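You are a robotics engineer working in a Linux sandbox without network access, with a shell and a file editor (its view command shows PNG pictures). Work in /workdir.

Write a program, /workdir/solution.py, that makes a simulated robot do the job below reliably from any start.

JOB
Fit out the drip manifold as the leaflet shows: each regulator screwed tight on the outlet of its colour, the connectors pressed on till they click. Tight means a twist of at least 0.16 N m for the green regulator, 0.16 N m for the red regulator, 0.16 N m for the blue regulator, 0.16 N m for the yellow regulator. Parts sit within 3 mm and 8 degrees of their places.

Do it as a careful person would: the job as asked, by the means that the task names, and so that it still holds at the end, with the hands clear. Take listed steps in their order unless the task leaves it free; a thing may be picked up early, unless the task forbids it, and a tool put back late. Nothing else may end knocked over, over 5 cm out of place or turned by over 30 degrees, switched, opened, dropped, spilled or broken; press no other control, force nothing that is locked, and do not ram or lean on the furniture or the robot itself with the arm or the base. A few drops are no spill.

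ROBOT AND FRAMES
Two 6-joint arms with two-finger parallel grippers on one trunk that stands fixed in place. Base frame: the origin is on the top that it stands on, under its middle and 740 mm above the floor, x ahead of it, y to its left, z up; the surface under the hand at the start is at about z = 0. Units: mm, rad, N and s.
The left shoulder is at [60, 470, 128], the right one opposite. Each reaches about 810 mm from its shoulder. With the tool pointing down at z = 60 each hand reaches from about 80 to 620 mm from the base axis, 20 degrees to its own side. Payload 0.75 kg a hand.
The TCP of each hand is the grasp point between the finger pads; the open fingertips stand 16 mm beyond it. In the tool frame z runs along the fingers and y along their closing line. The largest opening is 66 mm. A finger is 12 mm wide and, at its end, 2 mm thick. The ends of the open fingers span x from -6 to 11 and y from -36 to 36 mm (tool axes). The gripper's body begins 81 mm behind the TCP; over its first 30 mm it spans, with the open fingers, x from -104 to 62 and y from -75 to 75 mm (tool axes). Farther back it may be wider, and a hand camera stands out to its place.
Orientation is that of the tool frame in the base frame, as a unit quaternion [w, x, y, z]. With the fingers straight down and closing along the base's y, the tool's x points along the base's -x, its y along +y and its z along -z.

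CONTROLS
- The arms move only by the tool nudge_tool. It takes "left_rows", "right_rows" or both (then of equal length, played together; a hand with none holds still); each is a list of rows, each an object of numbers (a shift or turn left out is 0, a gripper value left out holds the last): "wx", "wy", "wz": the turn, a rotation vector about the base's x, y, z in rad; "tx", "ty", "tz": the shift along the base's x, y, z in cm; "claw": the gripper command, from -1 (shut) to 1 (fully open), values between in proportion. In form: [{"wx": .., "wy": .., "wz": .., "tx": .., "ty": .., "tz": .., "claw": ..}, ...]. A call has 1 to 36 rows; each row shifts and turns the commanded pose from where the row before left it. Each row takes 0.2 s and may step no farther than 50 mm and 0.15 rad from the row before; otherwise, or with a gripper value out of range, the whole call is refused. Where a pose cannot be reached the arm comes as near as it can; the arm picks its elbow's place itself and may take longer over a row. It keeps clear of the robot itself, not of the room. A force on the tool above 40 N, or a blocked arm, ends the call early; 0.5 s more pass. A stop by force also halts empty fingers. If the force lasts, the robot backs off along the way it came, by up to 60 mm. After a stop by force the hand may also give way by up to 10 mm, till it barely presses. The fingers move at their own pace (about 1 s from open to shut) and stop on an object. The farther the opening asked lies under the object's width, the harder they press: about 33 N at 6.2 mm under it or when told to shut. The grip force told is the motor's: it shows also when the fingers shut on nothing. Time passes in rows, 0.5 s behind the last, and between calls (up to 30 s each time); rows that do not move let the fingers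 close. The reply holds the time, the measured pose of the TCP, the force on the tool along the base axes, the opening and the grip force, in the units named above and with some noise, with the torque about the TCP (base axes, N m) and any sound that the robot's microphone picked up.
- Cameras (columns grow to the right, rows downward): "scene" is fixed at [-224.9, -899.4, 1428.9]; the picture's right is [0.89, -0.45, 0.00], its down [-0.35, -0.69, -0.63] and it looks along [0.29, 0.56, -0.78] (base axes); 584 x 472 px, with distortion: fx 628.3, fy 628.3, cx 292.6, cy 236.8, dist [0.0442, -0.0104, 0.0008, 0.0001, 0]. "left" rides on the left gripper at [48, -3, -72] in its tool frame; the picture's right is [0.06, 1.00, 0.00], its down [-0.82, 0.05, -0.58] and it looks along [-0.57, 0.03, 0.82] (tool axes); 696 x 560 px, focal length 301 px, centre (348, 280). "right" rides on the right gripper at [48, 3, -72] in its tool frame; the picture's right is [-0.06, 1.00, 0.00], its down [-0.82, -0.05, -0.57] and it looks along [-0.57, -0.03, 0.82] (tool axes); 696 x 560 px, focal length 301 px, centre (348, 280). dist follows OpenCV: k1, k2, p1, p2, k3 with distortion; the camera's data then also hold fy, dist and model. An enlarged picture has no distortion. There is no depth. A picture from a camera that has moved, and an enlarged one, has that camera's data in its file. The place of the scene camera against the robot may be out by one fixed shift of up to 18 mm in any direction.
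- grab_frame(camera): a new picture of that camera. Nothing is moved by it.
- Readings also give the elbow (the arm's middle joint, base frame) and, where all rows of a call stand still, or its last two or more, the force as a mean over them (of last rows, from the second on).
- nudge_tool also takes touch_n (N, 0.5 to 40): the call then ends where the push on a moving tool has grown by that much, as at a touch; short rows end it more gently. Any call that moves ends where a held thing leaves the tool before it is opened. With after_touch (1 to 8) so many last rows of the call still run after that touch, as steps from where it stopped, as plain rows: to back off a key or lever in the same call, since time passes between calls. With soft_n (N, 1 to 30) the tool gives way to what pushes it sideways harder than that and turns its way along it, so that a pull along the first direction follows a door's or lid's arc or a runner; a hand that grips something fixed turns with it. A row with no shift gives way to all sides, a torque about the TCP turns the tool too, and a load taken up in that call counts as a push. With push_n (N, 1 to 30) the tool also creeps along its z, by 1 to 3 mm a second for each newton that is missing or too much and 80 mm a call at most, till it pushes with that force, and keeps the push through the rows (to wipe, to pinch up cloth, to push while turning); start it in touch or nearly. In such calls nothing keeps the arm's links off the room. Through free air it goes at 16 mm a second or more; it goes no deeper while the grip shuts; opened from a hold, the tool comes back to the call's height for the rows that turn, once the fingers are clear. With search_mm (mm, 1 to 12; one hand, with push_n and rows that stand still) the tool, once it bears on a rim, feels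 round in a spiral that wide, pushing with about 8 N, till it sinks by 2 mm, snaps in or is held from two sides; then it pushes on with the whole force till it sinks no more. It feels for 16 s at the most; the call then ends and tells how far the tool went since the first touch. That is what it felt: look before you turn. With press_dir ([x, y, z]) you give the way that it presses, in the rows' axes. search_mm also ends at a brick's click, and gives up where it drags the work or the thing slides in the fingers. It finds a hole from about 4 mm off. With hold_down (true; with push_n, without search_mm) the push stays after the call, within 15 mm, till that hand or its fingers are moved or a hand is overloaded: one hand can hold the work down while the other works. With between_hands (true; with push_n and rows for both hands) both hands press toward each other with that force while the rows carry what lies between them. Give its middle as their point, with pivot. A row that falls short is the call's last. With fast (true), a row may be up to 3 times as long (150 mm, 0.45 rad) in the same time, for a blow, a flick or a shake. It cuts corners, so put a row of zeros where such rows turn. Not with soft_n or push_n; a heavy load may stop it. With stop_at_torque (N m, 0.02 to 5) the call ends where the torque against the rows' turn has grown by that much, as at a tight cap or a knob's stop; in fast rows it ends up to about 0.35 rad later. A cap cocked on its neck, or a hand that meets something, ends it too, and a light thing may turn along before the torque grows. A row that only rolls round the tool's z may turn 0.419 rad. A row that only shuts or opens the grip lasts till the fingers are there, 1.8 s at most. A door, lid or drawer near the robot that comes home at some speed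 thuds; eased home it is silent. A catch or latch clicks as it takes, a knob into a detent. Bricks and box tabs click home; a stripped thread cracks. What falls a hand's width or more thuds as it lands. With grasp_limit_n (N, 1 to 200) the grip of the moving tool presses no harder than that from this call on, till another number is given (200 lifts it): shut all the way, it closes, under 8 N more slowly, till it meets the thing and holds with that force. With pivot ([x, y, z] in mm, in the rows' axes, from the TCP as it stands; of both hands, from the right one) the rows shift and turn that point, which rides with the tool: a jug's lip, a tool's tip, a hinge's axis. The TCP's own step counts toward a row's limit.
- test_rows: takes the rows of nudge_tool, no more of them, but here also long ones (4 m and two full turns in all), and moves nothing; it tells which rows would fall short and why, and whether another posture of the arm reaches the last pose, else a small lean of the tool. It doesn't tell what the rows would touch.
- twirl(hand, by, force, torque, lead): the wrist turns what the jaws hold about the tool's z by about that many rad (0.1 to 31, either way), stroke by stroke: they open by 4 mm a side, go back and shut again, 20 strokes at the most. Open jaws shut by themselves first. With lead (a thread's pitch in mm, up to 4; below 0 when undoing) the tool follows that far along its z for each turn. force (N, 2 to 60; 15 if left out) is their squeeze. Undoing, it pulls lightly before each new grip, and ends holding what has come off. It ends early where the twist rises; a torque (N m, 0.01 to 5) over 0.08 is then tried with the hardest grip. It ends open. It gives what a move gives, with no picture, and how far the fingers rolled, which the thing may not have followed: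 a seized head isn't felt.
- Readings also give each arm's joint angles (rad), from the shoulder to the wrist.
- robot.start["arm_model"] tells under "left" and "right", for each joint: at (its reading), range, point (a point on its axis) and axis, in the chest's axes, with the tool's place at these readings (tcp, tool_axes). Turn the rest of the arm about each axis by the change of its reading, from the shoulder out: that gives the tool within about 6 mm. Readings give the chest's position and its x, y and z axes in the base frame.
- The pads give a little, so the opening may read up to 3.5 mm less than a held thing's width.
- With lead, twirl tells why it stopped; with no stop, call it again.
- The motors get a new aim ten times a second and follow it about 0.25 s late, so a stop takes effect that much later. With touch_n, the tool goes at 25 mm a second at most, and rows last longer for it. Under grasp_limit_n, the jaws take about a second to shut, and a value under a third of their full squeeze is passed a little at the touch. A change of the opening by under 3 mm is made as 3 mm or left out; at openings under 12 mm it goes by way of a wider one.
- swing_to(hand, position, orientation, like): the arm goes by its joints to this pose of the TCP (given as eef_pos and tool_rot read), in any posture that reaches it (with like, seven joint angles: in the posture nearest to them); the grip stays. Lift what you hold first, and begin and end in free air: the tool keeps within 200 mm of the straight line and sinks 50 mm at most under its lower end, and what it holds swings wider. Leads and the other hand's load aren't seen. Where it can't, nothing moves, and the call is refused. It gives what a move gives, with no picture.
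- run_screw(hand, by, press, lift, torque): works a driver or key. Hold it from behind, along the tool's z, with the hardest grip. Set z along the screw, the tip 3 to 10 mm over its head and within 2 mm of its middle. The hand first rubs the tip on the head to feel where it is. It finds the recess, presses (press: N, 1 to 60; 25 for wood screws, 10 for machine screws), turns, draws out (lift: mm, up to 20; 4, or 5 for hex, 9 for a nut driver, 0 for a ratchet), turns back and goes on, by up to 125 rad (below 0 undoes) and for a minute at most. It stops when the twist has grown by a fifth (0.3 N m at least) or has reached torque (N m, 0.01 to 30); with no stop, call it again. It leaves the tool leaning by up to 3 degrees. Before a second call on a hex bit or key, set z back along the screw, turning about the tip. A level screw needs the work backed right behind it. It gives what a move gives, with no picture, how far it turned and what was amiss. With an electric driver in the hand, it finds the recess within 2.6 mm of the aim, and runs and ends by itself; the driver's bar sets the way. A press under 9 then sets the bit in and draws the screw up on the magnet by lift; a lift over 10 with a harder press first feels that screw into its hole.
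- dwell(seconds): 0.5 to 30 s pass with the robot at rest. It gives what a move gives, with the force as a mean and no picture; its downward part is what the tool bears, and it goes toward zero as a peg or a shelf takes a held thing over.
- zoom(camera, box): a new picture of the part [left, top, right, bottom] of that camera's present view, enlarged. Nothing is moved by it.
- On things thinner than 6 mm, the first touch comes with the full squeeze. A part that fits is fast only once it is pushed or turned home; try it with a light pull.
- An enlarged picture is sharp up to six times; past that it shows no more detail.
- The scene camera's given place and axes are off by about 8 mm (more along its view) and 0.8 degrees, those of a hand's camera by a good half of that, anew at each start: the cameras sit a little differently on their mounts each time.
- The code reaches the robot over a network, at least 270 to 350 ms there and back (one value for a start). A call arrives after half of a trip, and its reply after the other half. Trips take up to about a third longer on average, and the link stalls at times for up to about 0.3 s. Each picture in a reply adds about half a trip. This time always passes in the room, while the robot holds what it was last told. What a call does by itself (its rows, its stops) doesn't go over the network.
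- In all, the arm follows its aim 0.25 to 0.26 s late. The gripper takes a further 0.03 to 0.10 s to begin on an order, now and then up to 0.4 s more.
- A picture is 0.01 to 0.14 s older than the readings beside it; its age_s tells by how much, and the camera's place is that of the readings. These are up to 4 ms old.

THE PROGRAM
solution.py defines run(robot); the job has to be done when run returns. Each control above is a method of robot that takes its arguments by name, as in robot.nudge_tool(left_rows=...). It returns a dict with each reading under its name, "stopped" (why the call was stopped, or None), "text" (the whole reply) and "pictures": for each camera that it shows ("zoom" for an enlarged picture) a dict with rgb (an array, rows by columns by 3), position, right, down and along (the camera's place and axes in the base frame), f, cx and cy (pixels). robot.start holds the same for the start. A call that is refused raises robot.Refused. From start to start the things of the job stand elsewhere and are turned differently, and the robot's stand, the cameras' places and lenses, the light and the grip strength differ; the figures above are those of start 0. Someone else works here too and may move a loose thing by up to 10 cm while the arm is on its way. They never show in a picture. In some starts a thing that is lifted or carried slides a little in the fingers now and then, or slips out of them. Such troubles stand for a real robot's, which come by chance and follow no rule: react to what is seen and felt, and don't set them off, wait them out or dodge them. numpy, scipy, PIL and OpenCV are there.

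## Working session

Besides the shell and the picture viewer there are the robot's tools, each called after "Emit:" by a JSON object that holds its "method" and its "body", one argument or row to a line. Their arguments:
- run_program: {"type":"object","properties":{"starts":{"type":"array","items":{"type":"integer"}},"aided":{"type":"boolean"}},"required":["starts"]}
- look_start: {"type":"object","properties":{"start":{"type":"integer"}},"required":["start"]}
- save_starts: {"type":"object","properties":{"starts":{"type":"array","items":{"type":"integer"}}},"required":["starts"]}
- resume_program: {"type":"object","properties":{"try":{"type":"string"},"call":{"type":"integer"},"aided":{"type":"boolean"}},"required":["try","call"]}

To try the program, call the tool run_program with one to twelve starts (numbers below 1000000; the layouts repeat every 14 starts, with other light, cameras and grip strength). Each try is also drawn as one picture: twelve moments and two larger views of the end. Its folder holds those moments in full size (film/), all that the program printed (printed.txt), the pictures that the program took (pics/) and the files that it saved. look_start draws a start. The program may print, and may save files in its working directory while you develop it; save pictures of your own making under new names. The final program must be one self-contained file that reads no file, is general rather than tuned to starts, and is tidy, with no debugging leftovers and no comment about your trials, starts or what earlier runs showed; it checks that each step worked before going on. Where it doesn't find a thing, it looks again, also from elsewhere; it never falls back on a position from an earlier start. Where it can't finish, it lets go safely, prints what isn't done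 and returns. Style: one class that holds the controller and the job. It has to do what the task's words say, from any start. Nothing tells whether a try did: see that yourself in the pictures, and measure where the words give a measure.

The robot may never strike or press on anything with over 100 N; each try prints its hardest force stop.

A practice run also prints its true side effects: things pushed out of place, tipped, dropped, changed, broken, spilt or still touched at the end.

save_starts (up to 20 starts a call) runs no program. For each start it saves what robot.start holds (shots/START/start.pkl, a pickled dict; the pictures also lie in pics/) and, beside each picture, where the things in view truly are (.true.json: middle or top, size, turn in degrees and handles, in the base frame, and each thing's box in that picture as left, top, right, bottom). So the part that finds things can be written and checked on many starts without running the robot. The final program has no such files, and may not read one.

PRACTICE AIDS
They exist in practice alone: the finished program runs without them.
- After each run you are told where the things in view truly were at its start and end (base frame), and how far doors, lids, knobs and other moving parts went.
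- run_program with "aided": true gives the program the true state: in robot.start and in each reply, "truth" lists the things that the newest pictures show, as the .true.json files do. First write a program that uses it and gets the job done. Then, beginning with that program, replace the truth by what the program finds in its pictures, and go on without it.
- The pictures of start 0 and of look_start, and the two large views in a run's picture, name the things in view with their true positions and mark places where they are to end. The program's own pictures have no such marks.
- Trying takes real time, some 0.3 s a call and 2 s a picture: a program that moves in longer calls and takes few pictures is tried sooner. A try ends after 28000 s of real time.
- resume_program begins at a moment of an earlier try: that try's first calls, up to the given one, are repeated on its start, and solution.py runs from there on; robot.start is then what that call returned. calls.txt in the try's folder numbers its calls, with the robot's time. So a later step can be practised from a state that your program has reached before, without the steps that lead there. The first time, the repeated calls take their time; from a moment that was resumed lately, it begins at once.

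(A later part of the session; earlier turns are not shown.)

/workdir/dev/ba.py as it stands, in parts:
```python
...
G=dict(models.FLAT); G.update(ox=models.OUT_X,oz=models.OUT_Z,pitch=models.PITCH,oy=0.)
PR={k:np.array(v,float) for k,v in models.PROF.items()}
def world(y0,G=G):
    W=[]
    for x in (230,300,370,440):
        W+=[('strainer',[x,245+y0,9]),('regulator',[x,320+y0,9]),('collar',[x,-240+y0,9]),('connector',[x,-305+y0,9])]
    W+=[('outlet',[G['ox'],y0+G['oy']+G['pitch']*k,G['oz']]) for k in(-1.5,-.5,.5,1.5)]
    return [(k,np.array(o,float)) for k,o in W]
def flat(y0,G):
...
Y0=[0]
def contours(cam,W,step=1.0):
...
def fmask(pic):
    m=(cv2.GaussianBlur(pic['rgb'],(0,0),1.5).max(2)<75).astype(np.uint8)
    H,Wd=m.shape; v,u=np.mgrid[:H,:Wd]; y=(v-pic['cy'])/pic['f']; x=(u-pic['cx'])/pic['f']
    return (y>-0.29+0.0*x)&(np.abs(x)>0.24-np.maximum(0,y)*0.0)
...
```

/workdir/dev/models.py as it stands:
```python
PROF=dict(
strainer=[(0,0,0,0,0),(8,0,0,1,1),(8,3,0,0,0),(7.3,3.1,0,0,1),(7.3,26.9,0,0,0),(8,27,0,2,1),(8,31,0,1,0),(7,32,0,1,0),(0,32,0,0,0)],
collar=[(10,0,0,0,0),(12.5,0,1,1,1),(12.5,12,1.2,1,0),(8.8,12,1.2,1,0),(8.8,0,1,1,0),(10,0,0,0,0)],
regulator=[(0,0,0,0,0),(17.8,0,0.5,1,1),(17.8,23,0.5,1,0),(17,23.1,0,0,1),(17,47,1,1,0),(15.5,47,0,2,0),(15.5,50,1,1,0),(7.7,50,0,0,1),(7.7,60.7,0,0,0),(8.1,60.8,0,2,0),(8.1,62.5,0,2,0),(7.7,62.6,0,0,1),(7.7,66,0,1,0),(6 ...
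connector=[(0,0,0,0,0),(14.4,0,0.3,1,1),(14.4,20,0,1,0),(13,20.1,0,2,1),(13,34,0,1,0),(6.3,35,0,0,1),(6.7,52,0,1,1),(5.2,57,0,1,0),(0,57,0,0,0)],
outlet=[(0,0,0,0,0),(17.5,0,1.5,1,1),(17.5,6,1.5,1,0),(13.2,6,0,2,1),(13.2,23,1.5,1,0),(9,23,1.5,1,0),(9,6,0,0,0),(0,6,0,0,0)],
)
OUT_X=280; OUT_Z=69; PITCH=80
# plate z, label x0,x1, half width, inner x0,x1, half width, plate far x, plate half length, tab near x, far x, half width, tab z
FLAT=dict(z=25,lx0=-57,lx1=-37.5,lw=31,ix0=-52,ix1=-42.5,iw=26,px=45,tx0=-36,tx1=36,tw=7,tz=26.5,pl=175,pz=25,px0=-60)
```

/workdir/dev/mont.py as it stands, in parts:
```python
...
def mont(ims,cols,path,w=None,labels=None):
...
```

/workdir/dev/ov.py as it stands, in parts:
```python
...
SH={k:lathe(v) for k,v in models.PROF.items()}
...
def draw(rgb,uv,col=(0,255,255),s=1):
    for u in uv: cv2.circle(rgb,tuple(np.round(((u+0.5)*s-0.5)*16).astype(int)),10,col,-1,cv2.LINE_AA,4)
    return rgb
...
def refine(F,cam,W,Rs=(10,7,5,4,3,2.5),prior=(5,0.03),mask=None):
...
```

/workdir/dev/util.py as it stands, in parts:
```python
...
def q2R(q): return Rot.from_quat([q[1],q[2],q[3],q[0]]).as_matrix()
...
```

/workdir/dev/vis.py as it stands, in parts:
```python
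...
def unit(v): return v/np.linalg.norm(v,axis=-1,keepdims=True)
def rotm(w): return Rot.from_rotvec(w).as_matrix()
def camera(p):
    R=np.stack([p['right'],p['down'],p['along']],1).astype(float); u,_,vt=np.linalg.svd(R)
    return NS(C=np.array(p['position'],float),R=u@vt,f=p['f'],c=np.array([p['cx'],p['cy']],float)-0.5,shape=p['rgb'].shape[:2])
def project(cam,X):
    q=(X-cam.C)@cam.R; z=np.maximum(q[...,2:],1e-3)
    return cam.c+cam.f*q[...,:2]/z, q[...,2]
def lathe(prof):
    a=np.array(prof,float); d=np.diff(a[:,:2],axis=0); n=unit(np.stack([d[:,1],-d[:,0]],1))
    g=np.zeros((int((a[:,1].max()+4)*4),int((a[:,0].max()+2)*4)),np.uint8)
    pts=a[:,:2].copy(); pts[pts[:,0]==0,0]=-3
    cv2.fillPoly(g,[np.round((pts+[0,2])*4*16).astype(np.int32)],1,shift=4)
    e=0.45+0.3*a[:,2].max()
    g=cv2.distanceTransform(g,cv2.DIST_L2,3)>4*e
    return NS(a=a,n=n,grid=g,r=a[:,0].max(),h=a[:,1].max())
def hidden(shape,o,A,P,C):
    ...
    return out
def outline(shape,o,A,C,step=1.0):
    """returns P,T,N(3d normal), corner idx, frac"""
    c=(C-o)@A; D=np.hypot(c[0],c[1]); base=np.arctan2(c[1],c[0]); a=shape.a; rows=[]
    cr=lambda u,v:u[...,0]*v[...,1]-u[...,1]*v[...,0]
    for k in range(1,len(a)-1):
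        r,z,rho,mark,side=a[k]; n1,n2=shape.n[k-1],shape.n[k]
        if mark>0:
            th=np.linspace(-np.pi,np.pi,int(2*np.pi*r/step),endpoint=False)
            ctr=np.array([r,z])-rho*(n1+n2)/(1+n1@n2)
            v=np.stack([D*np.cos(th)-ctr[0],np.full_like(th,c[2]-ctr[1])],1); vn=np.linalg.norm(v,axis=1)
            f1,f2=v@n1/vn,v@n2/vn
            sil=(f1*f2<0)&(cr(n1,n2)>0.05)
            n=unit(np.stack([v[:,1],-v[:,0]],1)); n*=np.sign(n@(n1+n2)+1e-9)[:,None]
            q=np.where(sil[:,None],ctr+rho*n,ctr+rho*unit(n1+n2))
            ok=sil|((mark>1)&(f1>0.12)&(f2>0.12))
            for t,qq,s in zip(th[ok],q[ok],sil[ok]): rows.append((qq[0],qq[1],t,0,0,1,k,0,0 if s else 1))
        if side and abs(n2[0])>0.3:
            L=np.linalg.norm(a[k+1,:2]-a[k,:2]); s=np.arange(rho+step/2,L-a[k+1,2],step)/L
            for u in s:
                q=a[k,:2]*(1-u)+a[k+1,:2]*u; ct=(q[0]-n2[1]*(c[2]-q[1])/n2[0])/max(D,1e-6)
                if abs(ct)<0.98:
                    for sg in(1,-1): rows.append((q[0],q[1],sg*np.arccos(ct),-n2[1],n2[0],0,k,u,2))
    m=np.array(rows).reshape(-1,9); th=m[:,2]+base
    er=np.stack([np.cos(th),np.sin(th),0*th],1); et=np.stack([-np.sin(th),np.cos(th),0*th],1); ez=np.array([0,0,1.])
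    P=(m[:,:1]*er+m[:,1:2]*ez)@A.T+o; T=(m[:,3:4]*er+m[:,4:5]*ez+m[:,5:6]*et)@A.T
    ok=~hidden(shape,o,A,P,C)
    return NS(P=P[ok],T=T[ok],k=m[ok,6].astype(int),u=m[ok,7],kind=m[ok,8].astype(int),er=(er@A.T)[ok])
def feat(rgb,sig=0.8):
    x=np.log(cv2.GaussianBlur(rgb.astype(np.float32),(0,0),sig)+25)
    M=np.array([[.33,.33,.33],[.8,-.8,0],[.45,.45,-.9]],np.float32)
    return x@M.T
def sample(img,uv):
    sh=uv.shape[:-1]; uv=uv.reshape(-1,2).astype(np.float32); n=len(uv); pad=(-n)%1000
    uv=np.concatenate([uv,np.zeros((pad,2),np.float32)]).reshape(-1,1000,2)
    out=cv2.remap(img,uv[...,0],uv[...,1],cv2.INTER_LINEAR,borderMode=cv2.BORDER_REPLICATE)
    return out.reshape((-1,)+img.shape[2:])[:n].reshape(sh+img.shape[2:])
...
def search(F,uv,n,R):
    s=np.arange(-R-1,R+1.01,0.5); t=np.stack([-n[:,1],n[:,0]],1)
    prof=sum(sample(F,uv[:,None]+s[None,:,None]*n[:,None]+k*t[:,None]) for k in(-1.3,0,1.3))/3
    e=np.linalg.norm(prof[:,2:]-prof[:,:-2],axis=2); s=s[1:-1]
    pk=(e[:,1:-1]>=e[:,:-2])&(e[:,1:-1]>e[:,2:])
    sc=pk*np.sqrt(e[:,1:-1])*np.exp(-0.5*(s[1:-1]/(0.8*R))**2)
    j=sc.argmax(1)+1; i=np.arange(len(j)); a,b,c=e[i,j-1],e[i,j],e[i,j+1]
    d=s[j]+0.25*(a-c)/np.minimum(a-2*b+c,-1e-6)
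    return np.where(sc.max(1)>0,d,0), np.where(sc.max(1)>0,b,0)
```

```bash
cd /workdir/dev; python3 - <<'E'
import re
s=open('vis.py').read()
i=s.index('def outline'); j=s.index('def feat')
s=s[:i]+'''def samples(shape,step):
    a=shape.a; rings=[];sides=[]
    for k in range(1,len(a)-1):
        r,z,rho,mark,side=a[k]; n1,n2=shape.n[k-1],shape.n[k]
        if mark>0:
            ctr=np.array([r,z])-rho*(n1+n2)/(1+n1@n2); cv=n1[0]*n2[1]-n1[1]*n2[0]>0.05
            rings+=[(*ctr,rho,*n1,*n2,t,mark,cv,k) for t in np.linspace(-np.pi,np.pi,int(2*np.pi*r/step),endpoint=False)]
        if side and abs(n2[0])>0.3:
            L=np.linalg.norm(a[k+1,:2]-a[k,:2])
            sides+=[(*(a[k,:2]*(1-u)+a[k+1,:2]*u),*n2,sg,k,u) for u in np.arange(rho+step/2,L-a[k+1,2],step)/L for sg in(1,-1)]
    return np.array(rings),np.array(sides).reshape(-1,7)
def outline(shape,o,A,C,step=1.0):
    step=min((0.7,1,1.4,2,2.8,4),key=lambda s:abs(s-step))
    if not hasattr(shape,'cache'): shape.cache={}
    if step not in shape.cache: shape.cache[step]=samples(shape,step)
    g,sd=shape.cache[step]
    c=(C-o)@A; D=max(np.hypot(c[0],c[1]),1e-6); base=np.arctan2(c[1],c[0])
    n1,n2=g[:,3:5],g[:,5:7]; v=unit(np.stack([D*np.cos(g[:,7])-g[:,0],c[2]-g[:,1]],1)); f1,f2=(v*n1).sum(1),(v*n2).sum(1)
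    sil=(f1*f2<0)&(g[:,9]>0); n=np.stack([v[:,1],-v[:,0]],1); n*=np.sign((n*(n1+n2)).sum(1)+1e-9)[:,None]
    q=g[:,:2]+g[:,2:3]*np.where(sil[:,None],n,unit(n1+n2)); ok=sil|((g[:,8]>1)&(f1>0.12)&(f2>0.12)); z=0*f1
    ct=(sd[:,0]-sd[:,3]*(c[2]-sd[:,1])/sd[:,2])/D; k2=np.abs(ct)<0.98
    m=np.r_[np.c_[q,g[:,7],z,z,z+1,g[:,10],z,~sil][ok],np.c_[sd[:,:2],sd[:,4]*np.arccos(np.clip(ct,-1,1)),-sd[:,3],sd[:,2],0*ct,sd[:,5:7],0*ct+2][k2]]
    th=m[:,2]+base
    er=np.stack([np.cos(th),np.sin(th),0*th],1); et=np.stack([-np.sin(th),np.cos(th),0*th],1); ez=np.array([0,0,1.])
    P=(m[:,:1]*er+m[:,1:2]*ez)@A.T+o; T=(m[:,3:4]*er+m[:,4:5]*ez+m[:,5:6]*et)@A.T
    ok=~hidden(shape,o,A,P,C)
    return NS(P=P[ok],T=T[ok],k=m[ok,6].astype(int),u=m[ok,7],kind=m[ok,8].astype(int),er=(er@A.T)[ok])
'''+s[j:]
open('vis.py','w').write(s)
s=open('models.py').read()
s=s.replace("(7.7,60.7,0,0,0),(8.1,60.8,0,2,0),(8.1,62.5,0,2,0),(7.7,62.6,0,0,1)","(7.7,62.2,0,0,0),(8.1,62.3,0,2,0),(8.1,63.9,0,2,0),(7.7,64,0,0,1)")
s=s.replace("strainer=[(0,0,0,0,0),(8,0,0,1,1),(8,3,0,0,0)","strainer=[(0,0,0,0,0),(8,0,1,1,1),(8,3,0,0,0)")
s=s.replace("(17.5,6,1.5,1,0),(13.2,6,0,2,1),(13.2,23,1.5,1,0),(9,23,1.5,1,0),(9,6,0,0,0),(0,6,0,0,0)","(17.5,6,1.5,1,0),(13.2,6,0,2,1),(13.2,22,1.5,1,0),(9,22,1.5,1,0),(9,6,0,0,0),(0,6,0,0,0)")
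open('models.py','w').write(s)
E
cat > ba2.py <<'E'
from ba import *
import ba, sys
data=pickle.load(open(sys.argv[1],'rb'))
data=[d for d in data if d.sc>0.5 and d.n>150]
gk=['z','lx0','lx1','lw','ix0','ix1','iw','px','pz','ox','oz','pitch','oy']
idx={}; n=len(gk)
for k,v in PR.items(): idx[k]=n; n+=2*len(v)
PR0={k:v.copy() for k,v in PR.items()}; G0=dict(G)
for d in data: d.F=feat(d.l['pic']['rgb']); d.mask=fmask(d.l['pic']).astype(np.float32)
for it in range(int(sys.argv[2])):
    H=np.zeros((n,n)); b=np.zeros(n); scs=[]
    for d in data:
        Y0[0]=d.y0; W=world(d.y0); zoom=d.l['tag']=='nearz'
        r=refine(d.F,d.cam,W,Rs=(8,5) if zoom else (3,2.5),prior=(8,0.03),mask=d.mask)
        d.sc=(r.w0*(np.abs(r.d)<0.8*(2 if zoom else 1))).sum()/max(1,(sample(d.mask,r.uv)<.5).sum()); scs.append(d.sc); d.H=r.J.T@(r.J*r.w[:,None])
        Jd=np.zeros((len(r.d),n)); a=0; P0=flat(d.y0,G)[0]
        for e in r.E:
            m=len(e.P); g=r.g[a:a+m]; ii=np.arange(a,a+m); a+=m
            if e.name=='flat':
                for j,k in enumerate(gk):
                    G2=dict(G); G2[k]+=1; Jd[ii,j]=((flat(d.y0,G2)[0]-P0)[e.ok]*g).sum(1)
                continue
            gr=(g*e.er).sum(1); o=idx[e.name]
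            for kk,ww in((e.k,1-e.u),(e.k+1,e.u)):
                np.add.at(Jd,(ii,o+2*kk),ww*gr); np.add.at(Jd,(ii,o+2*kk+1),ww*g[:,2])
            if e.name=='outlet':
                Jd[ii,gk.index('ox')]=g[:,0]; Jd[ii,gk.index('oy')]=g[:,1]; Jd[ii,gk.index('pitch')]=g[:,1]*(e.i-17.5)
        w=r.w*(0.5 if zoom else 1); A=r.J.T@(r.J*w[:,None])+np.diag([1e-2]*3+[100]*3); B=r.J.T@(Jd*w[:,None])
        H+=Jd.T@(Jd*w[:,None])-B.T@np.linalg.solve(A,B); b+=Jd.T@(w*r.d)-B.T@np.linalg.solve(A,r.J.T@(w*r.d))
    lam=np.full(n,30.); dx=np.linalg.solve(H+np.diag(lam),b)
    for j,k in enumerate(gk): G[k]+=dx[j]
    for k,v in PR.items():
        dd=dx[idx[k]:idx[k]+2*len(v)].reshape(-1,2); hh=np.diag(H)[idx[k]:idx[k]+2*len(v)].reshape(-1,2)
        old=v.copy(); v[:,:2]+=dd
        for j in range(len(v)):
            for j2 in (j-1,j+1):
                if 0<=j2<len(v) and hh[j,1]<20 and hh[j2,1]>=20 and abs(PR0[k][j,1]-PR0[k][j2,1])<0.2: v[j,1]=v[j2,1]+PR0[k][j,1]-PR0[k][j2,1]
        if k=='collar': v[0,1]=v[-1,1]=(v[1,1]+v[-2,1])/2
        SH[k]=lathe(v)
    print(it,np.mean(scs),flush=True)
print({k:round(v,2) for k,v in G.items()})
for k,v in PR.items(): print(k,[tuple(round(float(x),2) for x in r) for r in v])
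for d in data: del d.F,d.mask
pickle.dump(data,open('data2.pkl','wb')); pickle.dump((G,PR),open('dims.pkl','wb'))
E
time python3 ba2.py data.pkl 6
```

```text
0 0.6659233647425143
1 0.7453468787257785
2 0.7852920799256717
3 0.8021884647054275
4 0.8087554215891347
5 0.810738970484096
{'z': np.float64(27.24), 'lx0': np.float64(-57.28), 'lx1': np.float64(-37.85), 'lw': np.float64(30.28), 'ix0': np.float64(-52.44), 'ix1': np.float64(-42.73), 'iw': np.float64(25.44), 'px': np.float64(45.1), 'tx0': -36, 'tx1': 36, 'tw': 7, 'tz': 26.5, 'pl': 175, 'pz': np.float64(24.32), 'px0': -60, 'ox': np.float64(280.06), 'oz': np.float64(69.0), 'pitch': np.float64(80.06), 'oy': np.float64(0.03)}
strainer [(0.0, 0.69, 0.0, 0.0, 0.0), (8.11, 0.69, 1.0, 1.0, 1.0), (7.99, 3.0, 0.0, 0.0, 0.0), (7.08, 3.1, 0.0, 0.0, 1.0), (7.92, 26.51, 0.0, 0.0, 0.0), (7.9, 26.61, 0.0, 2.0, 1.0), (8.14, 30.7, 0.0, 1.0, 0.0), (6.47, 32.58, 0.0, 1.0, 0.0), (0.0, 32.58, 0.0, 0.0, 0.0)]
collar [(10.0, 0.54, 0.0, 0.0, 0.0), (12.29, 0.34, 1.0, 1.0, 1.0), (12.32, 11.68, 1.2, 1.0, 0.0), (8.54, 12.44, 1.2, 1.0, 0.0), (8.53, 0.74, 1.0, 1.0, 0.0), (10.0, 0.54, 0.0, 0.0, 0.0)]
regulator [(0.0, 0.59, 0.0, 0.0, 0.0), (17.51, 0.59, 0.5, 1.0, 1.0), (18.1, 22.05, 0.5, 1.0, 0.0), (17.06, 22.15, 0.0, 0.0, 1.0), (16.72, 45.88, 1.0, 1.0, 0.0), (15.1, 46.68, 0.0, 2.0, 0.0), (15.44, 49.57, 1.0, 1.0, 0.0), (7.75, 49.57, 0.0, 0.0, 1.0), (7.57, 61.66, 0.0, 0.0, 0.0), (8.33, 61.76, 0.0, 2.0, 0.0), (8.02, 64.87, 0.0, 2.0, 0.0), (7.55, 64.97, 0.0, 0.0, 1.0), (7.69, 66.61, 0.0, 1.0, 0.0), (6.12, 68.2, 0.0, 1.0, 0.0), (0.0, 68.2, 0.0, 0.0, 0.0)]
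connector [(0.0, 0.4, 0.0, 0.0, 0.0), (14.23, 0.4, 0.3, 1.0, 1.0), (14.59, 17.83, 0.0, 1.0, 0.0), (12.68, 20.68, 0.0, 2.0, 1.0), (13.2, 32.48, 0.0, 1.0, 0.0), (6.16, 35.0, 0.0, 0.0, 1.0), (6.52, 51.21, 0.0, 1.0, 1.0), (5.08, 56.64, 0.0, 1.0, 0.0), (0.0, 56.64, 0.0, 0.0, 0.0)]
outlet [(0.0, -0.1, 0.0, 0.0, 0.0), (17.1, -0.1, 1.5, 1.0, 1.0), (17.17, 7.61, 1.5, 1.0, 0.0), (12.87, 6.82, 0.0, 2.0, 1.0), (12.81, 21.45, 1.5, 1.0, 0.0), (8.93, 22.73, 1.5, 1.0, 0.0), (9.0, 6.0, 0.0, 0.0, 0.0), (0.0, 6.0, 0.0, 0.0, 0.0)]
real	1m4.214s
user	1m53.802s
sys	0m3.243s
```

```bash
cd /workdir/dev; cat > t2.py <<'E'
from ba import *
data=pickle.load(open('data2.pkl','rb')); g,pr=pickle.load(open('dims.pkl','rb')); G.update(g)
for k,v in pr.items(): SH[k]=lathe(v)
ims=[]
V=[d for d in data if d.l['tag']=='nearz' and d.run=='005_start8']
print(len(V))
for d in [V[k] for k in (0,2,3,6,7,8,10,11,13)]:
    Y0[0]=d.y0; E=contours(d.cam,world(d.y0),1.0); im=d.l['pic']['rgb'].copy()
    for e in E: draw(im,project(d.cam,e.P)[0])
    ims.append(im[30:560,70:640])
mont(ims,3,'../pics/a.png')
E
python3 t2.py
```

```text
12Traceback (most recent call last):
  File "/workdir/dev/t2.py", line 7, in <module>
    for d in [V[k] for k in (0,2,3,6,7,8,10,11,13)]:
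              ~^^^
IndexError: list index out of range
```

View /workdir/pics/a.png

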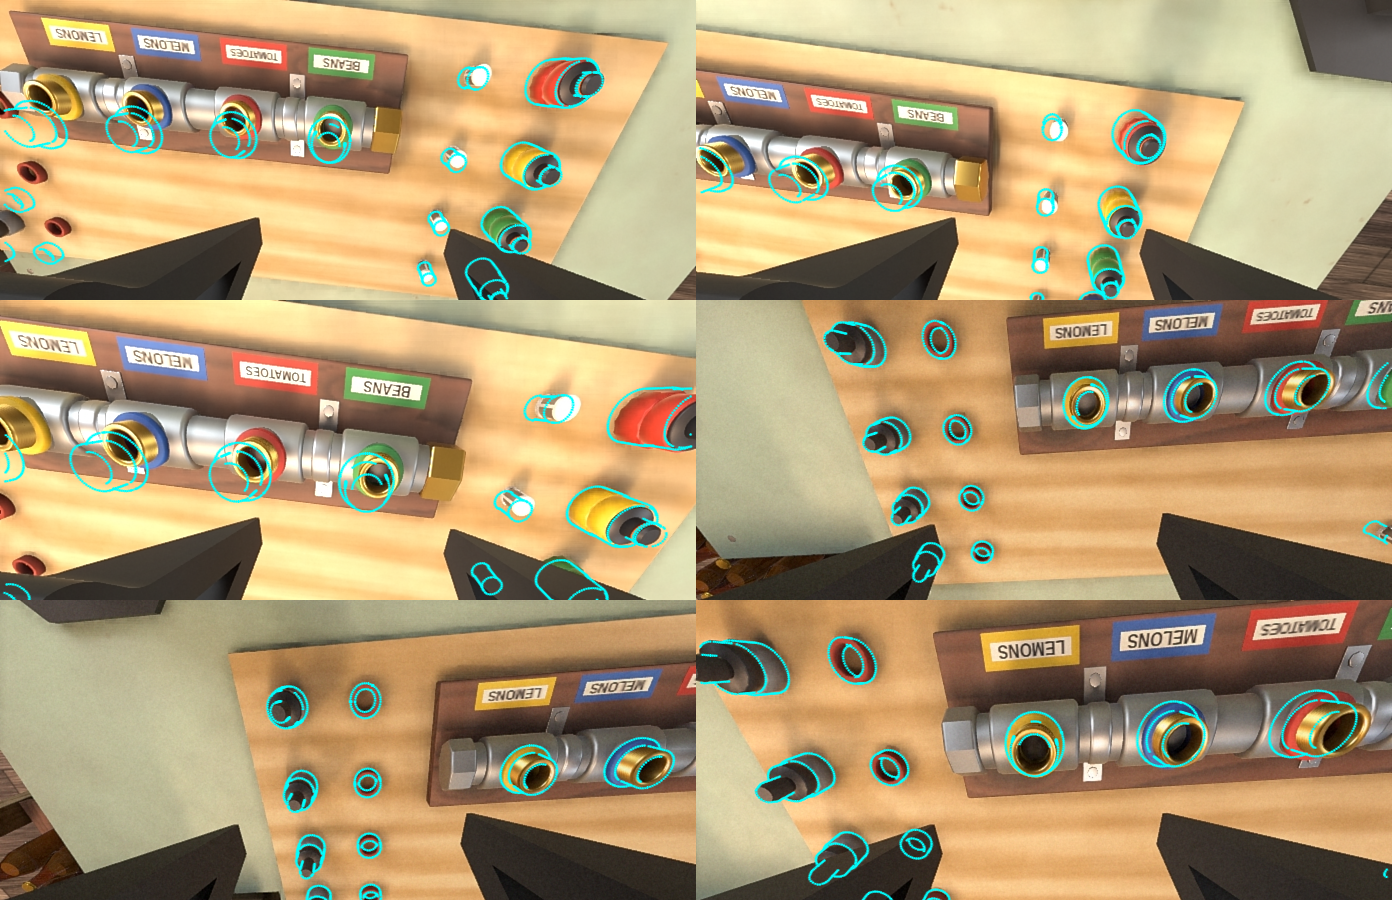

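```bash
cd /workdir/dev; python3 - <<'E'
s=open('vis.py').read()
s=s.replace("x=np.log(cv2.GaussianBlur(rgb.astype(np.float32),(0,0),sig)+25)","x=cv2.GaussianBlur(rgb.astype(np.float32),(0,0),sig)")
s=s.replace("    sc=pk*np.sqrt(e[:,1:-1])","    rel=e/(prof[:,1:-1,0]+35)\n    sc=pk*np.sqrt(rel[:,1:-1])")
s=s.replace("np.where(sc.max(1)>0,b,0)","np.where(sc.max(1)>0,rel[i,j],0)")
open('vis.py','w').write(s)
s=open('ba2.py').read()
s=s.replace("gk=[","g_,pr_=pickle.load(open('dims.pkl','rb')); G.update(g_)\ngk=[")
open('ba2.py','w').write(s)
s=open('models.py').read()
i=s.index('PROF=dict'); j=s.index('OUT_X')
s=s[:i]+'''PROF=dict(
strainer=[(0,0,0,0,0),(8,0,1,1,1),(8,3,0,0,0),(7.3,3.1,0,0,0),(7.3,26.4,0,0,0),(8,26.5,0,2,1),(8,30.7,0,1,0),(6.7,32,0,1,0),(0,32,0,0,0)],
collar=[(10,0,0,0,0),(12.5,0,1,1,1),(12.5,12,1.2,1,0),(8.5,12,1.2,1,0),(8.5,0,1,1,0),(10,0,0,0,0)],
regulator=[(0,0,0,0,0),(17.6,0,0.5,1,1),(18,22,0.5,1,0),(17,22.1,0,0,1),(17,46,1,1,0),(15.5,46,0,2,0),(15.5,49.5,1,1,0),(7.7,49.5,0,0,1),(7.7,62.2,0,0,0),(8.2,62.3,0,2,0),(8.2,64,0,2,0),(7.7,64.1,0,0,1),(7.7,66.4,0,1,0),(6.1,69,0,1,0),(0,69,0,0,0)],
connector=[(0,0,0,0,0),(14.4,0,0.3,1,1),(14.5,19,0,1,0),(13,20.1,0,2,1),(13.2,33,0,1,0),(6.3,35,0,0,1),(6.6,51.5,0,1,1),(5.2,57,0,1,0),(0,57,0,0,0)],
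outlet=[(0,0,0,0,0),(17.2,0,1.5,1,1),(17.2,7,1.5,1,0),(13,7,0,2,1),(13,22,1.5,1,0),(9,22,1.5,1,0),(9,6,0,0,0),(0,6,0,0,0)],
)
'''+s[j:]
open('models.py','w').write(s)
E
cp data2.pkl data3.pkl; python3 ba2.py data3.pkl 6; sed -i 's/(0,2,3,6,7,8,10,11,13)/(0,1,2,4,5,6,8,9,11)/' t2.py; python3 t2.py
```

```text
0 0.787634593522523
1 0.822656051135364
2 0.8283143926349275
3 0.8302909779929469
4 0.832459163571365
5 0.8328697832468128
{'z': np.float64(27.28), 'lx0': np.float64(-57.17), 'lx1': np.float64(-37.95), 'lw': np.float64(30.13), 'ix0': np.float64(-52.23), 'ix1': np.float64(-42.88), 'iw': np.float64(25.19), 'px': np.float64(45.14), 'tx0': -36, 'tx1': 36, 'tw': 7, 'tz': 26.5, 'pl': 175, 'pz': np.float64(24.35), 'px0': -60, 'ox': np.float64(280.05), 'oz': np.float64(69.0), 'pitch': np.float64(80.03), 'oy': np.float64(0.06)}
strainer [(0.0, 0.46, 0.0, 0.0, 0.0), (8.0, 0.46, 1.0, 1.0, 1.0), (7.9, 3.0, 0.0, 0.0, 0.0), (7.3, 3.1, 0.0, 0.0, 0.0), (7.3, 26.48, 0.0, 0.0, 0.0), (7.81, 26.58, 0.0, 2.0, 1.0), (8.02, 30.61, 0.0, 1.0, 0.0), (6.55, 32.21, 0.0, 1.0, 0.0), (0.0, 32.21, 0.0, 0.0, 0.0)]
collar [(10.0, 0.06, 0.0, 0.0, 0.0), (12.36, 0.04, 1.0, 1.0, 1.0), (12.38, 11.58, 1.2, 1.0, 0.0), (8.69, 12.44, 1.2, 1.0, 0.0), (8.67, 0.09, 1.0, 1.0, 0.0), (10.0, 0.06, 0.0, 0.0, 0.0)]
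regulator [(0.0, 0.26, 0.0, 0.0, 0.0), (17.59, 0.26, 0.5, 1.0, 1.0), (18.26, 22.24, 0.5, 1.0, 0.0), (17.13, 22.34, 0.0, 0.0, 1.0), (16.86, 45.46, 1.0, 1.0, 0.0), (15.19, 46.49, 0.0, 2.0, 0.0), (15.51, 49.58, 1.0, 1.0, 0.0), (7.8, 49.58, 0.0, 0.0, 1.0), (7.57, 61.88, 0.0, 0.0, 0.0), (8.33, 61.98, 0.0, 2.0, 0.0), (8.22, 65.09, 0.0, 2.0, 0.0), (7.64, 65.19, 0.0, 0.0, 1.0), (7.76, 66.67, 0.0, 1.0, 0.0), (5.97, 68.5, 0.0, 1.0, 0.0), (0.0, 68.5, 0.0, 0.0, 0.0)]
connector [(0.0, 0.08, 0.0, 0.0, 0.0), (14.17, 0.08, 0.3, 1.0, 1.0), (14.7, 17.44, 0.0, 1.0, 0.0), (12.94, 20.58, 0.0, 2.0, 1.0), (13.28, 32.58, 0.0, 1.0, 0.0), (6.24, 35.0, 0.0, 0.0, 1.0), (6.61, 51.02, 0.0, 1.0, 1.0), (5.2, 56.56, 0.0, 1.0, 0.0), (0.0, 56.56, 0.0, 0.0, 0.0)]
outlet [(0.0, -0.32, 0.0, 0.0, 0.0), (17.14, -0.32, 1.5, 1.0, 1.0), (17.17, 7.66, 1.5, 1.0, 0.0), (12.91, 6.84, 0.0, 2.0, 1.0), (12.84, 20.97, 1.5, 1.0, 0.0), (9.24, 23.23, 1.5, 1.0, 0.0), (9.0, 6.0, 0.0, 0.0, 0.0), (0.0, 6.0, 0.0, 0.0, 0.0)]
12
```

View /workdir/pics/a.png

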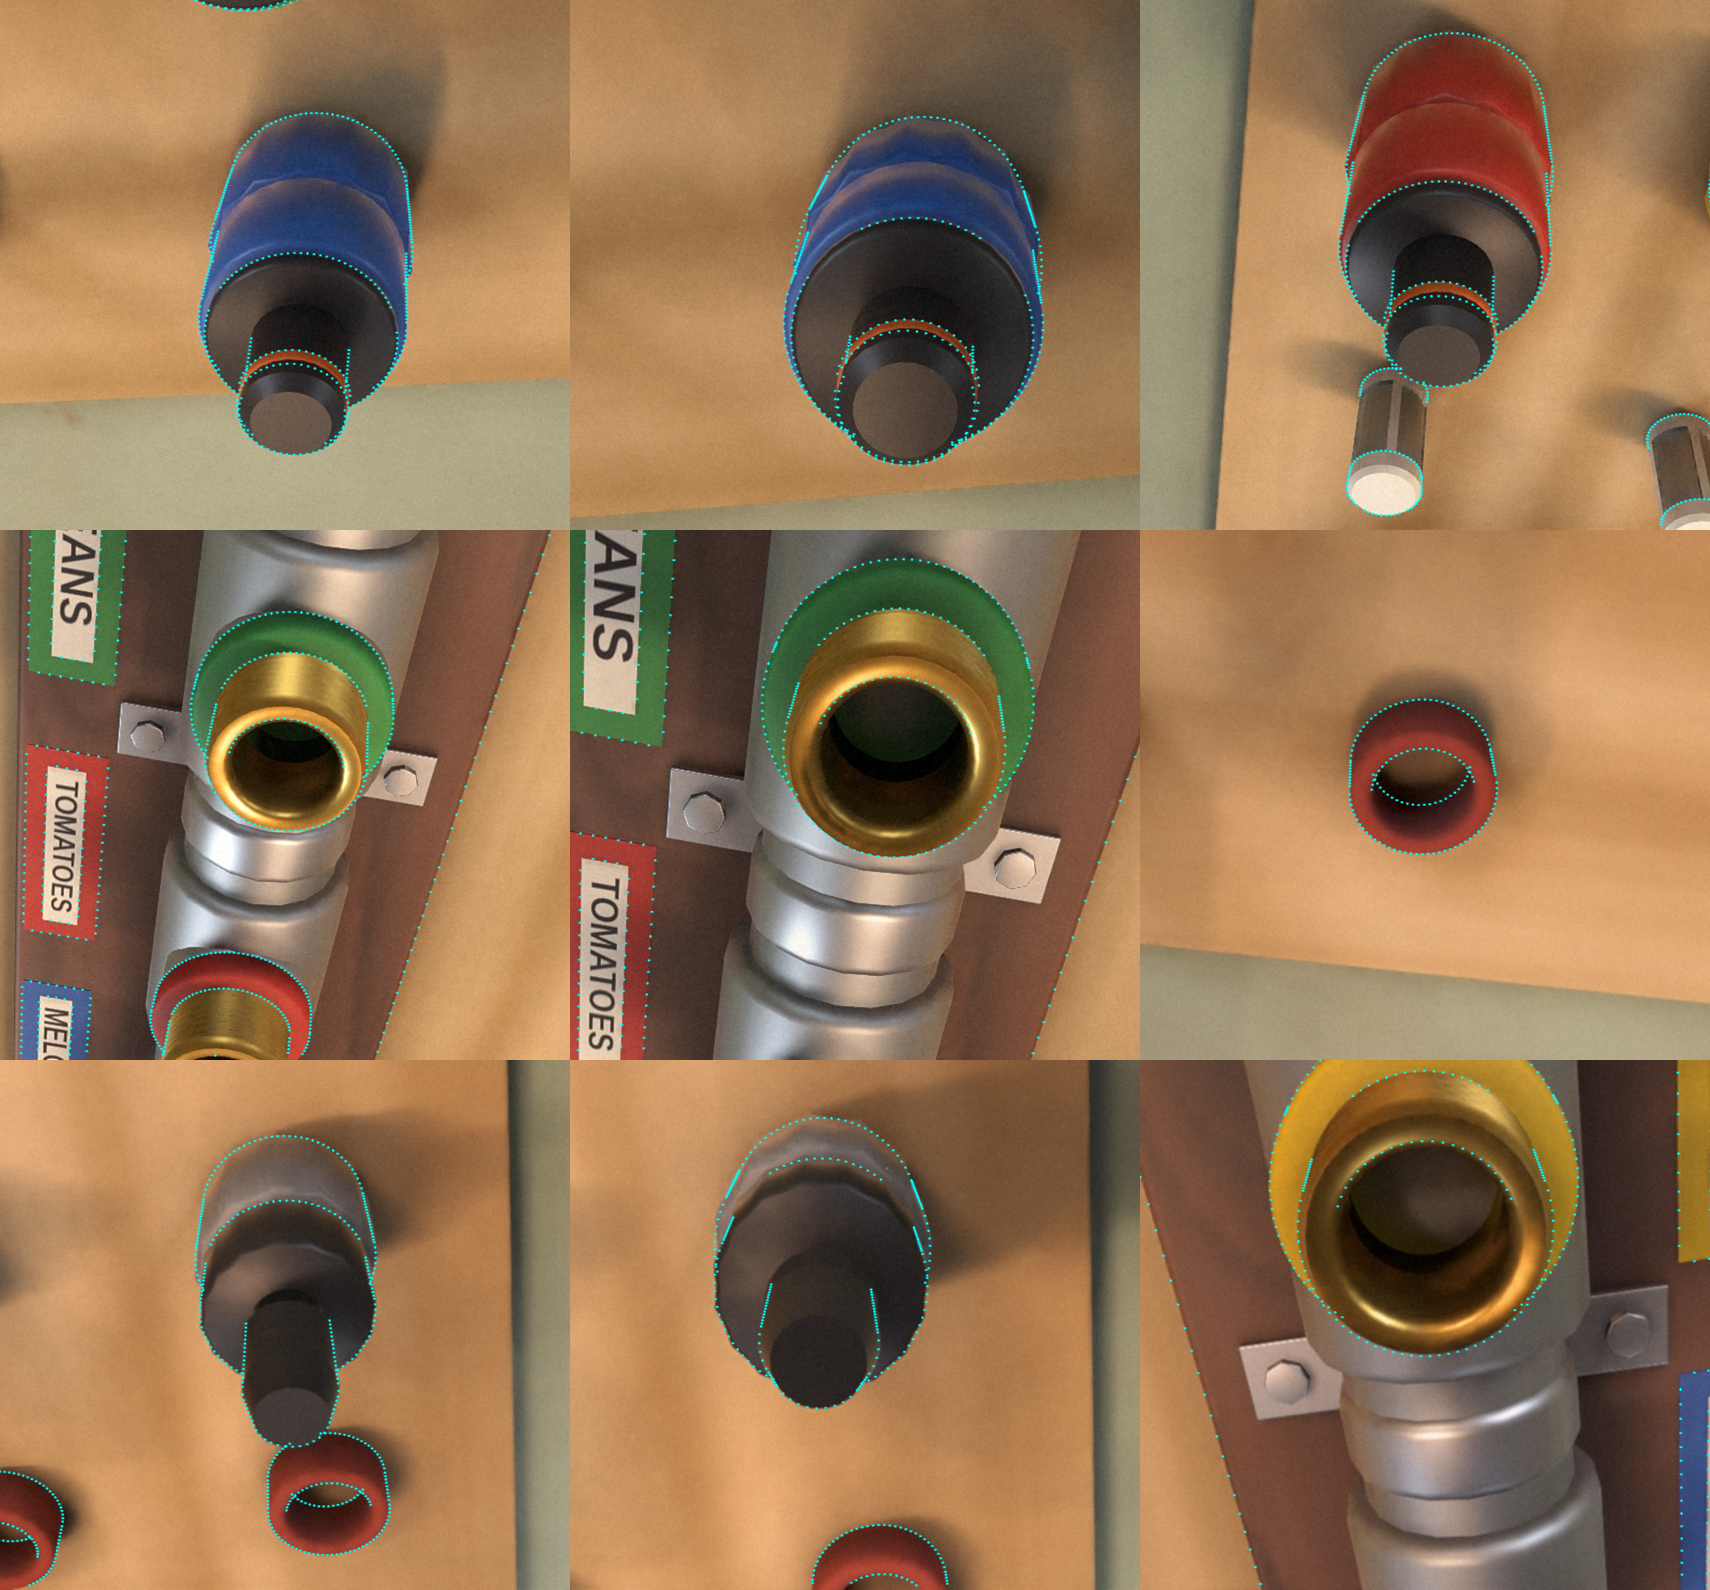

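```bash
cd /workdir/dev; cat > kin.py <<'E'
from ba import *
np.set_printoptions(linewidth=170,suppress=True,precision=2)
data=pickle.load(open('data2.pkl','rb'))
def axes(model,q):
    R=np.eye(3); t=np.zeros(3); P=[];A=[]
    for j in (0,1,3,4,5,6):
        a=R@unit(np.array(model['axis'][j])); p=R@np.array(model['point'][j])+t; P.append(p); A.append(a)
        Q=rotm(a*(q[j]-model['at'][j])); R=Q@R; t=Q@(t-p)+p
    return np.array(P)+[0,0,128],np.array(A),R@np.array(model['tcp'])+t+[0,0,128]
if __name__=='__main__':
  for run in sorted(set(d.run for d in data)):
    st=pickle.load(open(f"../shots/{run.split('start')[1]}/start.pkl",'rb'))
    for h in('left','right'):
        V=[d for d in data if d.run==run and d.h==h and d.sc>0.68 and d.l['tag']!='nearz' and d.n>800]
        Hs=[];ys=[];Ws=[]
        for d in V:
            c0=camera(d.l['pic']); rd=d.l['read']; P,A,tcp=axes(st['arm_model'][h],rd[h+'_joint angles']); Rt=q2R(rd[h+'_tool_rot'])
            J=np.r_[np.cross(A,c0.C-P).T,A.T]
            tq=np.array([np.cross(P[4]-P[1],[0,0,-1])@A[1],np.cross(P[4]-P[2],[0,0,-1])@A[2],np.cross(tcp-P[4],[0,0,-1])@A[4]])/400
            M=np.block([[Rt,np.zeros((3,3))],[np.zeros((3,3)),Rt]])
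            Hs.append(np.c_[J,J[:,[1,2,4]]*tq,M,np.eye(6)[:,:3]]); ys.append(np.r_[d.cam.C-c0.C,Rot.from_matrix(d.cam.R@c0.R.T).as_rotvec()])
            Ws.append(np.linalg.inv(np.linalg.inv(d.H)*4+np.diag([.3**2]*3+[.002**2]*3)))
        sd=np.r_[[.02]*3,[.05]*3,[.02]*3,[4]*3,[.01]*3,[3]*3]
        th=np.linalg.solve(sum(H.T@W@H for H,W in zip(Hs,Ws))+np.diag(sd**-2.),sum(H.T@W@y for H,W,y in zip(Hs,Ws,ys)))
        res=np.array([y-H@th for H,y in zip(Hs,ys)]); res[:,3:]*=57.3
        print(run,h,len(V),'off',th[:6]*57.3,'sag',th[6:9]*57.3,'cam',th[9:12],th[12:15]*57.3,'base',th[15:]); print('    rms',np.sqrt((res**2).mean(0)),'max',np.abs(res).max(0))
        if run=='004_start7': print(res)
E
python3 kin.py
```

```text
004_start0 left 15 off [ 1.   -0.14 -0.11 -3.24  0.14  2.31] sag [0.15 0.17 0.04] cam [-0.32  1.01 -1.65] [-0.14  0.27 -0.12] base [ 1.61 -2.68  0.72]
    rms [0.35 0.25 0.37 0.08 0.11 0.03] max [0.84 0.52 1.23 0.17 0.24 0.06]
004_start0 right 13 off [-0.63  0.51  0.23  2.51 -3.68 -0.06] sag [-0.23 -1.58  0.07] cam [ 0.27 -4.79 -0.47] [-0.2   0.08  0.09] base [-16.14  -4.24  -0.42]
    rms [0.45 0.4  0.33 0.07 0.07 0.07] max [0.78 0.92 0.68 0.13 0.14 0.22]
004_start2 left 11 off [-0.56 -0.01  0.09  1.39 -2.06 -4.79] sag [ 0.   -0.34 -0.06] cam [-7.55 -7.6   3.58] [ 0.12 -0.37  0.34] base [-6.4  -1.5  -1.92]
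    rms [0.28 0.23 0.26 0.06 0.09 0.02] max [0.55 0.53 0.68 0.16 0.16 0.03]
004_start2 right 15 off [-0.26 -0.34 -0.57  1.22 -1.38  0.97] sag [ 0.21  1.1  -0.18] cam [-2.43  6.4   2.33] [-0.16 -0.12 -0.07] base [-3.48  0.6  -0.47]
    rms [0.27 0.37 0.22 0.05 0.05 0.02] max [0.64 0.81 0.52 0.12 0.09 0.05]
004_start4 left 17 off [-0.26 -0.04  0.84  0.78  0.95  5.23] sag [-0.3  -1.33  0.14] cam [-2.48  0.7   1.84] [-0.01  0.31 -0.22] base [ 3.18 -0.97 -1.32]
    rms [0.68 0.43 0.65 0.11 0.15 0.13] max [1.29 1.01 1.73 0.24 0.33 0.35]
004_start4 right 13 off [ 0.86 -0.27 -0.22 -2.58 -0.22  0.14] sag [ 0.38  0.32 -0.05] cam [-0.36  3.26 -0.72] [-0.08  0.07 -0.06] base [-0.53  3.97  0.57]
    rms [0.26 0.27 0.27 0.05 0.07 0.04] max [0.63 0.65 0.5  0.11 0.2  0.09]
004_start7 left 12 off [-1.   -0.45 -0.24  3.51 -1.3   1.73] sag [-0.01  1.   -0.12] cam [ 4.25 -2.76 -4.85] [ 0.23 -0.31 -0.02] base [-1.12  3.75  3.7 ]
    rms [0.37 0.56 0.7  0.07 0.1  0.07] max [0.67 0.98 1.29 0.14 0.22 0.17]
[[ 0.46  0.5   1.29  0.05  0.11 -0.  ]
 [ 0.67  0.84  0.04  0.03  0.15 -0.04]
 [ 0.06 -0.35 -0.3   0.14  0.04 -0.07]
 [ 0.25 -0.64  0.4   0.03 -0.02 -0.11]
 [ 0.28 -0.01 -0.93  0.    0.1  -0.05]
 [ 0.18  0.43 -1.17  0.03  0.05 -0.02]
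 [-0.1  -0.36  0.21  0.01  0.05 -0.04]
 [-0.48 -0.14  0.16  0.03 -0.02  0.02]
 [-0.08  0.35  0.24 -0.11  0.04  0.04]
 [-0.03  0.17 -0.15 -0.1   0.05  0.02]
 [ 0.51 -0.94  0.74 -0.03  0.15  0.17]
 [ 0.58  0.98 -1.02 -0.13  0.22  0.1 ]]
004_start7 right 12 off [ 0.11 -0.58  0.15 -0.16  0.37  0.34] sag [ 0.46  0.63 -0.03] cam [-2.92 -1.63  3.54] [-0.13 -0.21  0.05] base [ 2.9  -0.19 -1.77]
    rms [0.31 0.25 0.29 0.11 0.08 0.06] max [0.71 0.59 0.47 0.29 0.17 0.1 ]
[[-0.21  0.59 -0.27 -0.01  0.06  0.07]
 [ 0.28 -0.45  0.44  0.29  0.03  0.01]
 [-0.22 -0.11  0.44  0.09 -0.17 -0.08]
 [ 0.28  0.06  0.12 -0.01  0.05 -0.1 ]
 [-0.35  0.26 -0.05 -0.04 -0.06  0.01]
 [ 0.27 -0.23 -0.35 -0.06 -0.03 -0.04]
 [ 0.13 -0.22  0.14 -0.02 -0.09 -0.04]
 [ 0.13  0.09  0.14 -0.13  0.   -0.05]
 [-0.22 -0.02 -0.28 -0.12 -0.13 -0.03]
 [ 0.14 -0.11  0.24 -0.04 -0.05  0.08]
 [-0.71 -0.05 -0.09  0.03 -0.1   0.09]
 [-0.32 -0.05 -0.47  0.05  0.02  0.02]]
005_start5 left 8 off [-1.71 -0.36 -0.17  5.22  0.93 -0.04] sag [ 0.06  0.32 -0.01] cam [-3.02 -3.85 -1.41] [ 0.44 -0.07  0.07] base [4.04 3.08 0.67]
    rms [0.36 0.21 0.15 0.13 0.14 0.04] max [0.64 0.53 0.24 0.26 0.28 0.09]
005_start5 right 3 off [ 0.2   0.55 -0.51 -1.14  2.18 -3.45] sag [-0.38 -0.01 -0.01] cam [-3.83 -6.56  3.53] [-0.43  0.2  -0.03] base [ 3.6   2.19 -1.97]
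    rms [0.07 0.04 0.14 0.04 0.03 0.07] max [0.12 0.06 0.18 0.05 0.05 0.1 ]
005_start8 left 5 off [-1.2  -0.29 -0.27  4.14  0.78  4.05] sag [-0.01 -0.51 -0.03] cam [ 3.62 -1.87  2.4 ] [ 0.04  0.36 -0.14] base [-0.34  1.64 -1.13]
    rms [0.18 0.21 0.51 0.06 0.08 0.01] max [0.24 0.33 0.95 0.12 0.14 0.02]
005_start8 right 2 off [-0.2   0.39  0.36  0.66 -1.1   4.39] sag [-0.05  0.34  0.  ] cam [-3.64  1.12  2.54] [-0.01  0.1   0.15] base [-0.66  2.1  -1.46]
    rms [0.13 0.15 0.1  0.01 0.01 0.01] max [0.15 0.16 0.12 0.01 0.01 0.01]
```

```bash
cd /workdir/dev; cat > t3.py <<'E'
from kin import *
for run,h in (('004_start0','right'),('004_start7','left')):
    st=pickle.load(open(f"../shots/{run.split('start')[1]}/start.pkl",'rb'))
    for d in [d for d in data if d.run==run and d.h==h]:
        c0=camera(d.l['pic']); rd=d.l['read']; P,A,tcp=axes(st['arm_model'][h],rd[h+'_joint angles']); Rt=q2R(rd[h+'_tool_rot']); p=np.array(rd[h+'_eef_pos'])
        print(p,Rt.T@(c0.C-p),Rt.T@c0.R[:,2]*100,tcp-p,Rt.T@A[5]*100, Rt.T@(P[5]-p))
E
python3 t3.py
```

```text
[ 301.8 -129.8  279.6] [ 46.92   3.29 -70.92] [-57.35  -3.23  81.86] [-0.27  0.28 -0.28] [  0.14   0.04 100.  ] [  0.27   0.19 -94.74]
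[ 247.3 -229.7  249.4] [ 46.79   3.15 -70.91] [-57.28  -3.38  81.9 ] [ 0.37 -0.03 -0.08] [  0.08   0.08 100.  ] [ -0.31  -0.16 -94.94]
[ 349.7 -261.1  200.3] [ 46.95   3.3  -70.89] [-57.37  -3.36  81.84] [-0.25  0.21 -0.35] [  0.2   -0.09 100.  ] [  0.19   0.23 -94.67]
[ 350.9 -259.4  149.5] [ 47.07   3.56 -70.7 ] [-57.19  -3.43  81.96] [ 0.53 -0.35 -0.09] [  0.08   0.07 100.  ] [ -0.57  -0.17 -94.93]
[ 278.7 -260.3  129.3] [ 47.13   3.19 -71.41] [-57.54  -3.49  81.71] [-0.09 -0.25 -0.01] [  0.17  -0.1  100.  ] [  0.07  -0.2  -95.01]
[ 380.3 -210.1  130.8] [ 46.29   2.85 -71.08] [-57.36  -3.3   81.85] [0.04 0.21 0.05] [  0.09   0.16 100.  ] [ -0.09  -0.04 -95.07]
[ 420.  -239.4  130.1] [ 46.91   3.51 -70.9 ] [-57.26  -3.36  81.91] [-0.21  0.27  0.18] [  0.19   0.18 100.  ] [  0.17   0.05 -95.2 ]
[286.9 -89.1 198.7] [ 46.82   3.34 -70.81] [-57.29  -3.5   81.89] [0.   0.25 0.47] [ -0.01   0.   100.  ] [  0.14   0.19 -95.49]
[284.2 -90.4 139.9] [ 47.     3.11 -70.87] [-57.32  -3.38  81.87] [ 0.14 -0.07 -0.04] [ -0.03  -0.01 100.  ] [  0.02  -0.11 -94.98]
[284.4 -19.  136.2] [ 46.78   3.27 -71.03] [-57.46  -3.42  81.77] [ 0.54 -0.47  0.26] [ -0.08  -0.07 100.  ] [ -0.33  -0.46 -95.28]
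[287.8 -19.4 138.3] [ 47.21   3.97 -70.92] [-57.49  -3.55  81.75] [-0.35  0.42  0.26] [ -0.08  -0.14 100.  ] [  0.15   0.62 -95.27]
[285.5 -21.2 139.5] [ 47.1    2.17 -70.89] [-57.5   -3.44  81.75] [ 0.23 -0.49 -0.1 ] [  0.26  -0.11 100.  ] [  0.38  -0.19 -94.92]
[283.7  43.1 154.8] [ 46.36   2.62 -73.27] [-58.08  -3.45  81.33] [0.07 0.07 0.27] [  0.11  -0.1  100.  ] [ -0.07   0.02 -95.28]
[285.5 -21.4 220.4] [ 47.47   3.43 -70.1 ] [-56.97  -3.22  82.12] [0.26 0.18 0.27] [  0.07   0.16 100.  ] [ -0.07   0.08 -95.29]
[340.4 -80.9 201.3] [ 47.28   2.2  -70.72] [-57.36  -3.56  81.84] [ 0.04 -0.03  0.71] [ -0.05  -0.21 100.  ] [  0.21   0.11 -95.72]
[248.7 222.1 253.4] [ 48.58  -3.84 -72.67] [-57.34   3.35  81.86] [-0.02  0.28 -0.28] [  -0.13    0.01 -100.  ] [ -0.04   0.22 -94.73]
[352.5 249.  199.6] [ 48.51  -3.85 -73.19] [-57.26   3.47  81.91] [0.37 0.34 0.04] [  -0.18   -0.04 -100.  ] [ -0.49   0.22 -95.06]
[350.  250.4 149.7] [ 49.03  -3.04 -72.76] [-57.39   3.3   81.83] [-0.17 -0.18 -0.02] [  -0.17    0.17 -100.  ] [  0.14   0.02 -95.  ]
[279.9 250.4 130.1] [ 48.69  -3.59 -72.69] [-57.3    3.47  81.88] [ 0.24 -0.22  0.12] [  -0.07    0.19 -100.  ] [ -0.24  -0.11 -95.13]
[380.2 199.4 130.3] [ 47.77  -4.   -73.11] [-57.34   3.48  81.85] [0.34 0.24 0.21] [  -0.02    0.1  -100.  ] [ -0.14   0.39 -95.23]
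[420.5 229.6 129.3] [ 48.67  -3.76 -73.21] [-57.25   3.48  81.92] [-0.16 -0.16 -0.16] [  -0.26    0.12 -100.  ] [ -0.03  -0.12 -94.85]
[284.   79.2 139.1] [ 48.65  -4.24 -72.48] [-57.29   3.71  81.88] [-0.16 -0.28  0.39] [   0.01    0.05 -100.  ] [  0.23  -0.31 -95.4 ]
[285.7   9.5 140.9] [ 48.84  -3.85 -73.11] [-57.34   3.59  81.85] [-0.13 -0.3  -0.23] [  -0.12   -0.01 -100.  ] [  0.07  -0.39 -94.79]
[286.9  10.5 138.9] [ 47.87  -4.26 -72.79] [-57.17   3.37  81.98] [0.81 0.15 0.28] [  -0.12    0.06 -100.  ] [ -0.51   0.67 -95.29]
[284.6  10.5 136.7] [ 46.4   -4.55 -72.83] [-57.37   3.58  81.83] [ 0.24 -0.12 -0.21] [   0.     -0.09 -100.  ] [ -0.05   0.08 -94.8 ]
[284.5 -43.4 162.1] [ 47.07  -4.69 -72.98] [-57.28   3.56  81.89] [0.21 0.06 0.12] [  -0.15   -0.17 -100.  ] [ -0.13  -0.02 -95.14]
[285.4   9.8 222.8] [ 48.94  -3.37 -72.93] [-57.23   3.68  81.92] [-0.24  0.19  0.41] [  -0.3    -0.08 -100.  ] [ -0.11   0.13 -95.43]
[340.8  71.7 200.9] [ 46.59  -4.24 -72.55] [-57.24   3.54  81.92] [ 0.   -0.01  0.42] [  -0.04   -0.1  -100.  ] [  0.02  -0.17 -95.43]
```

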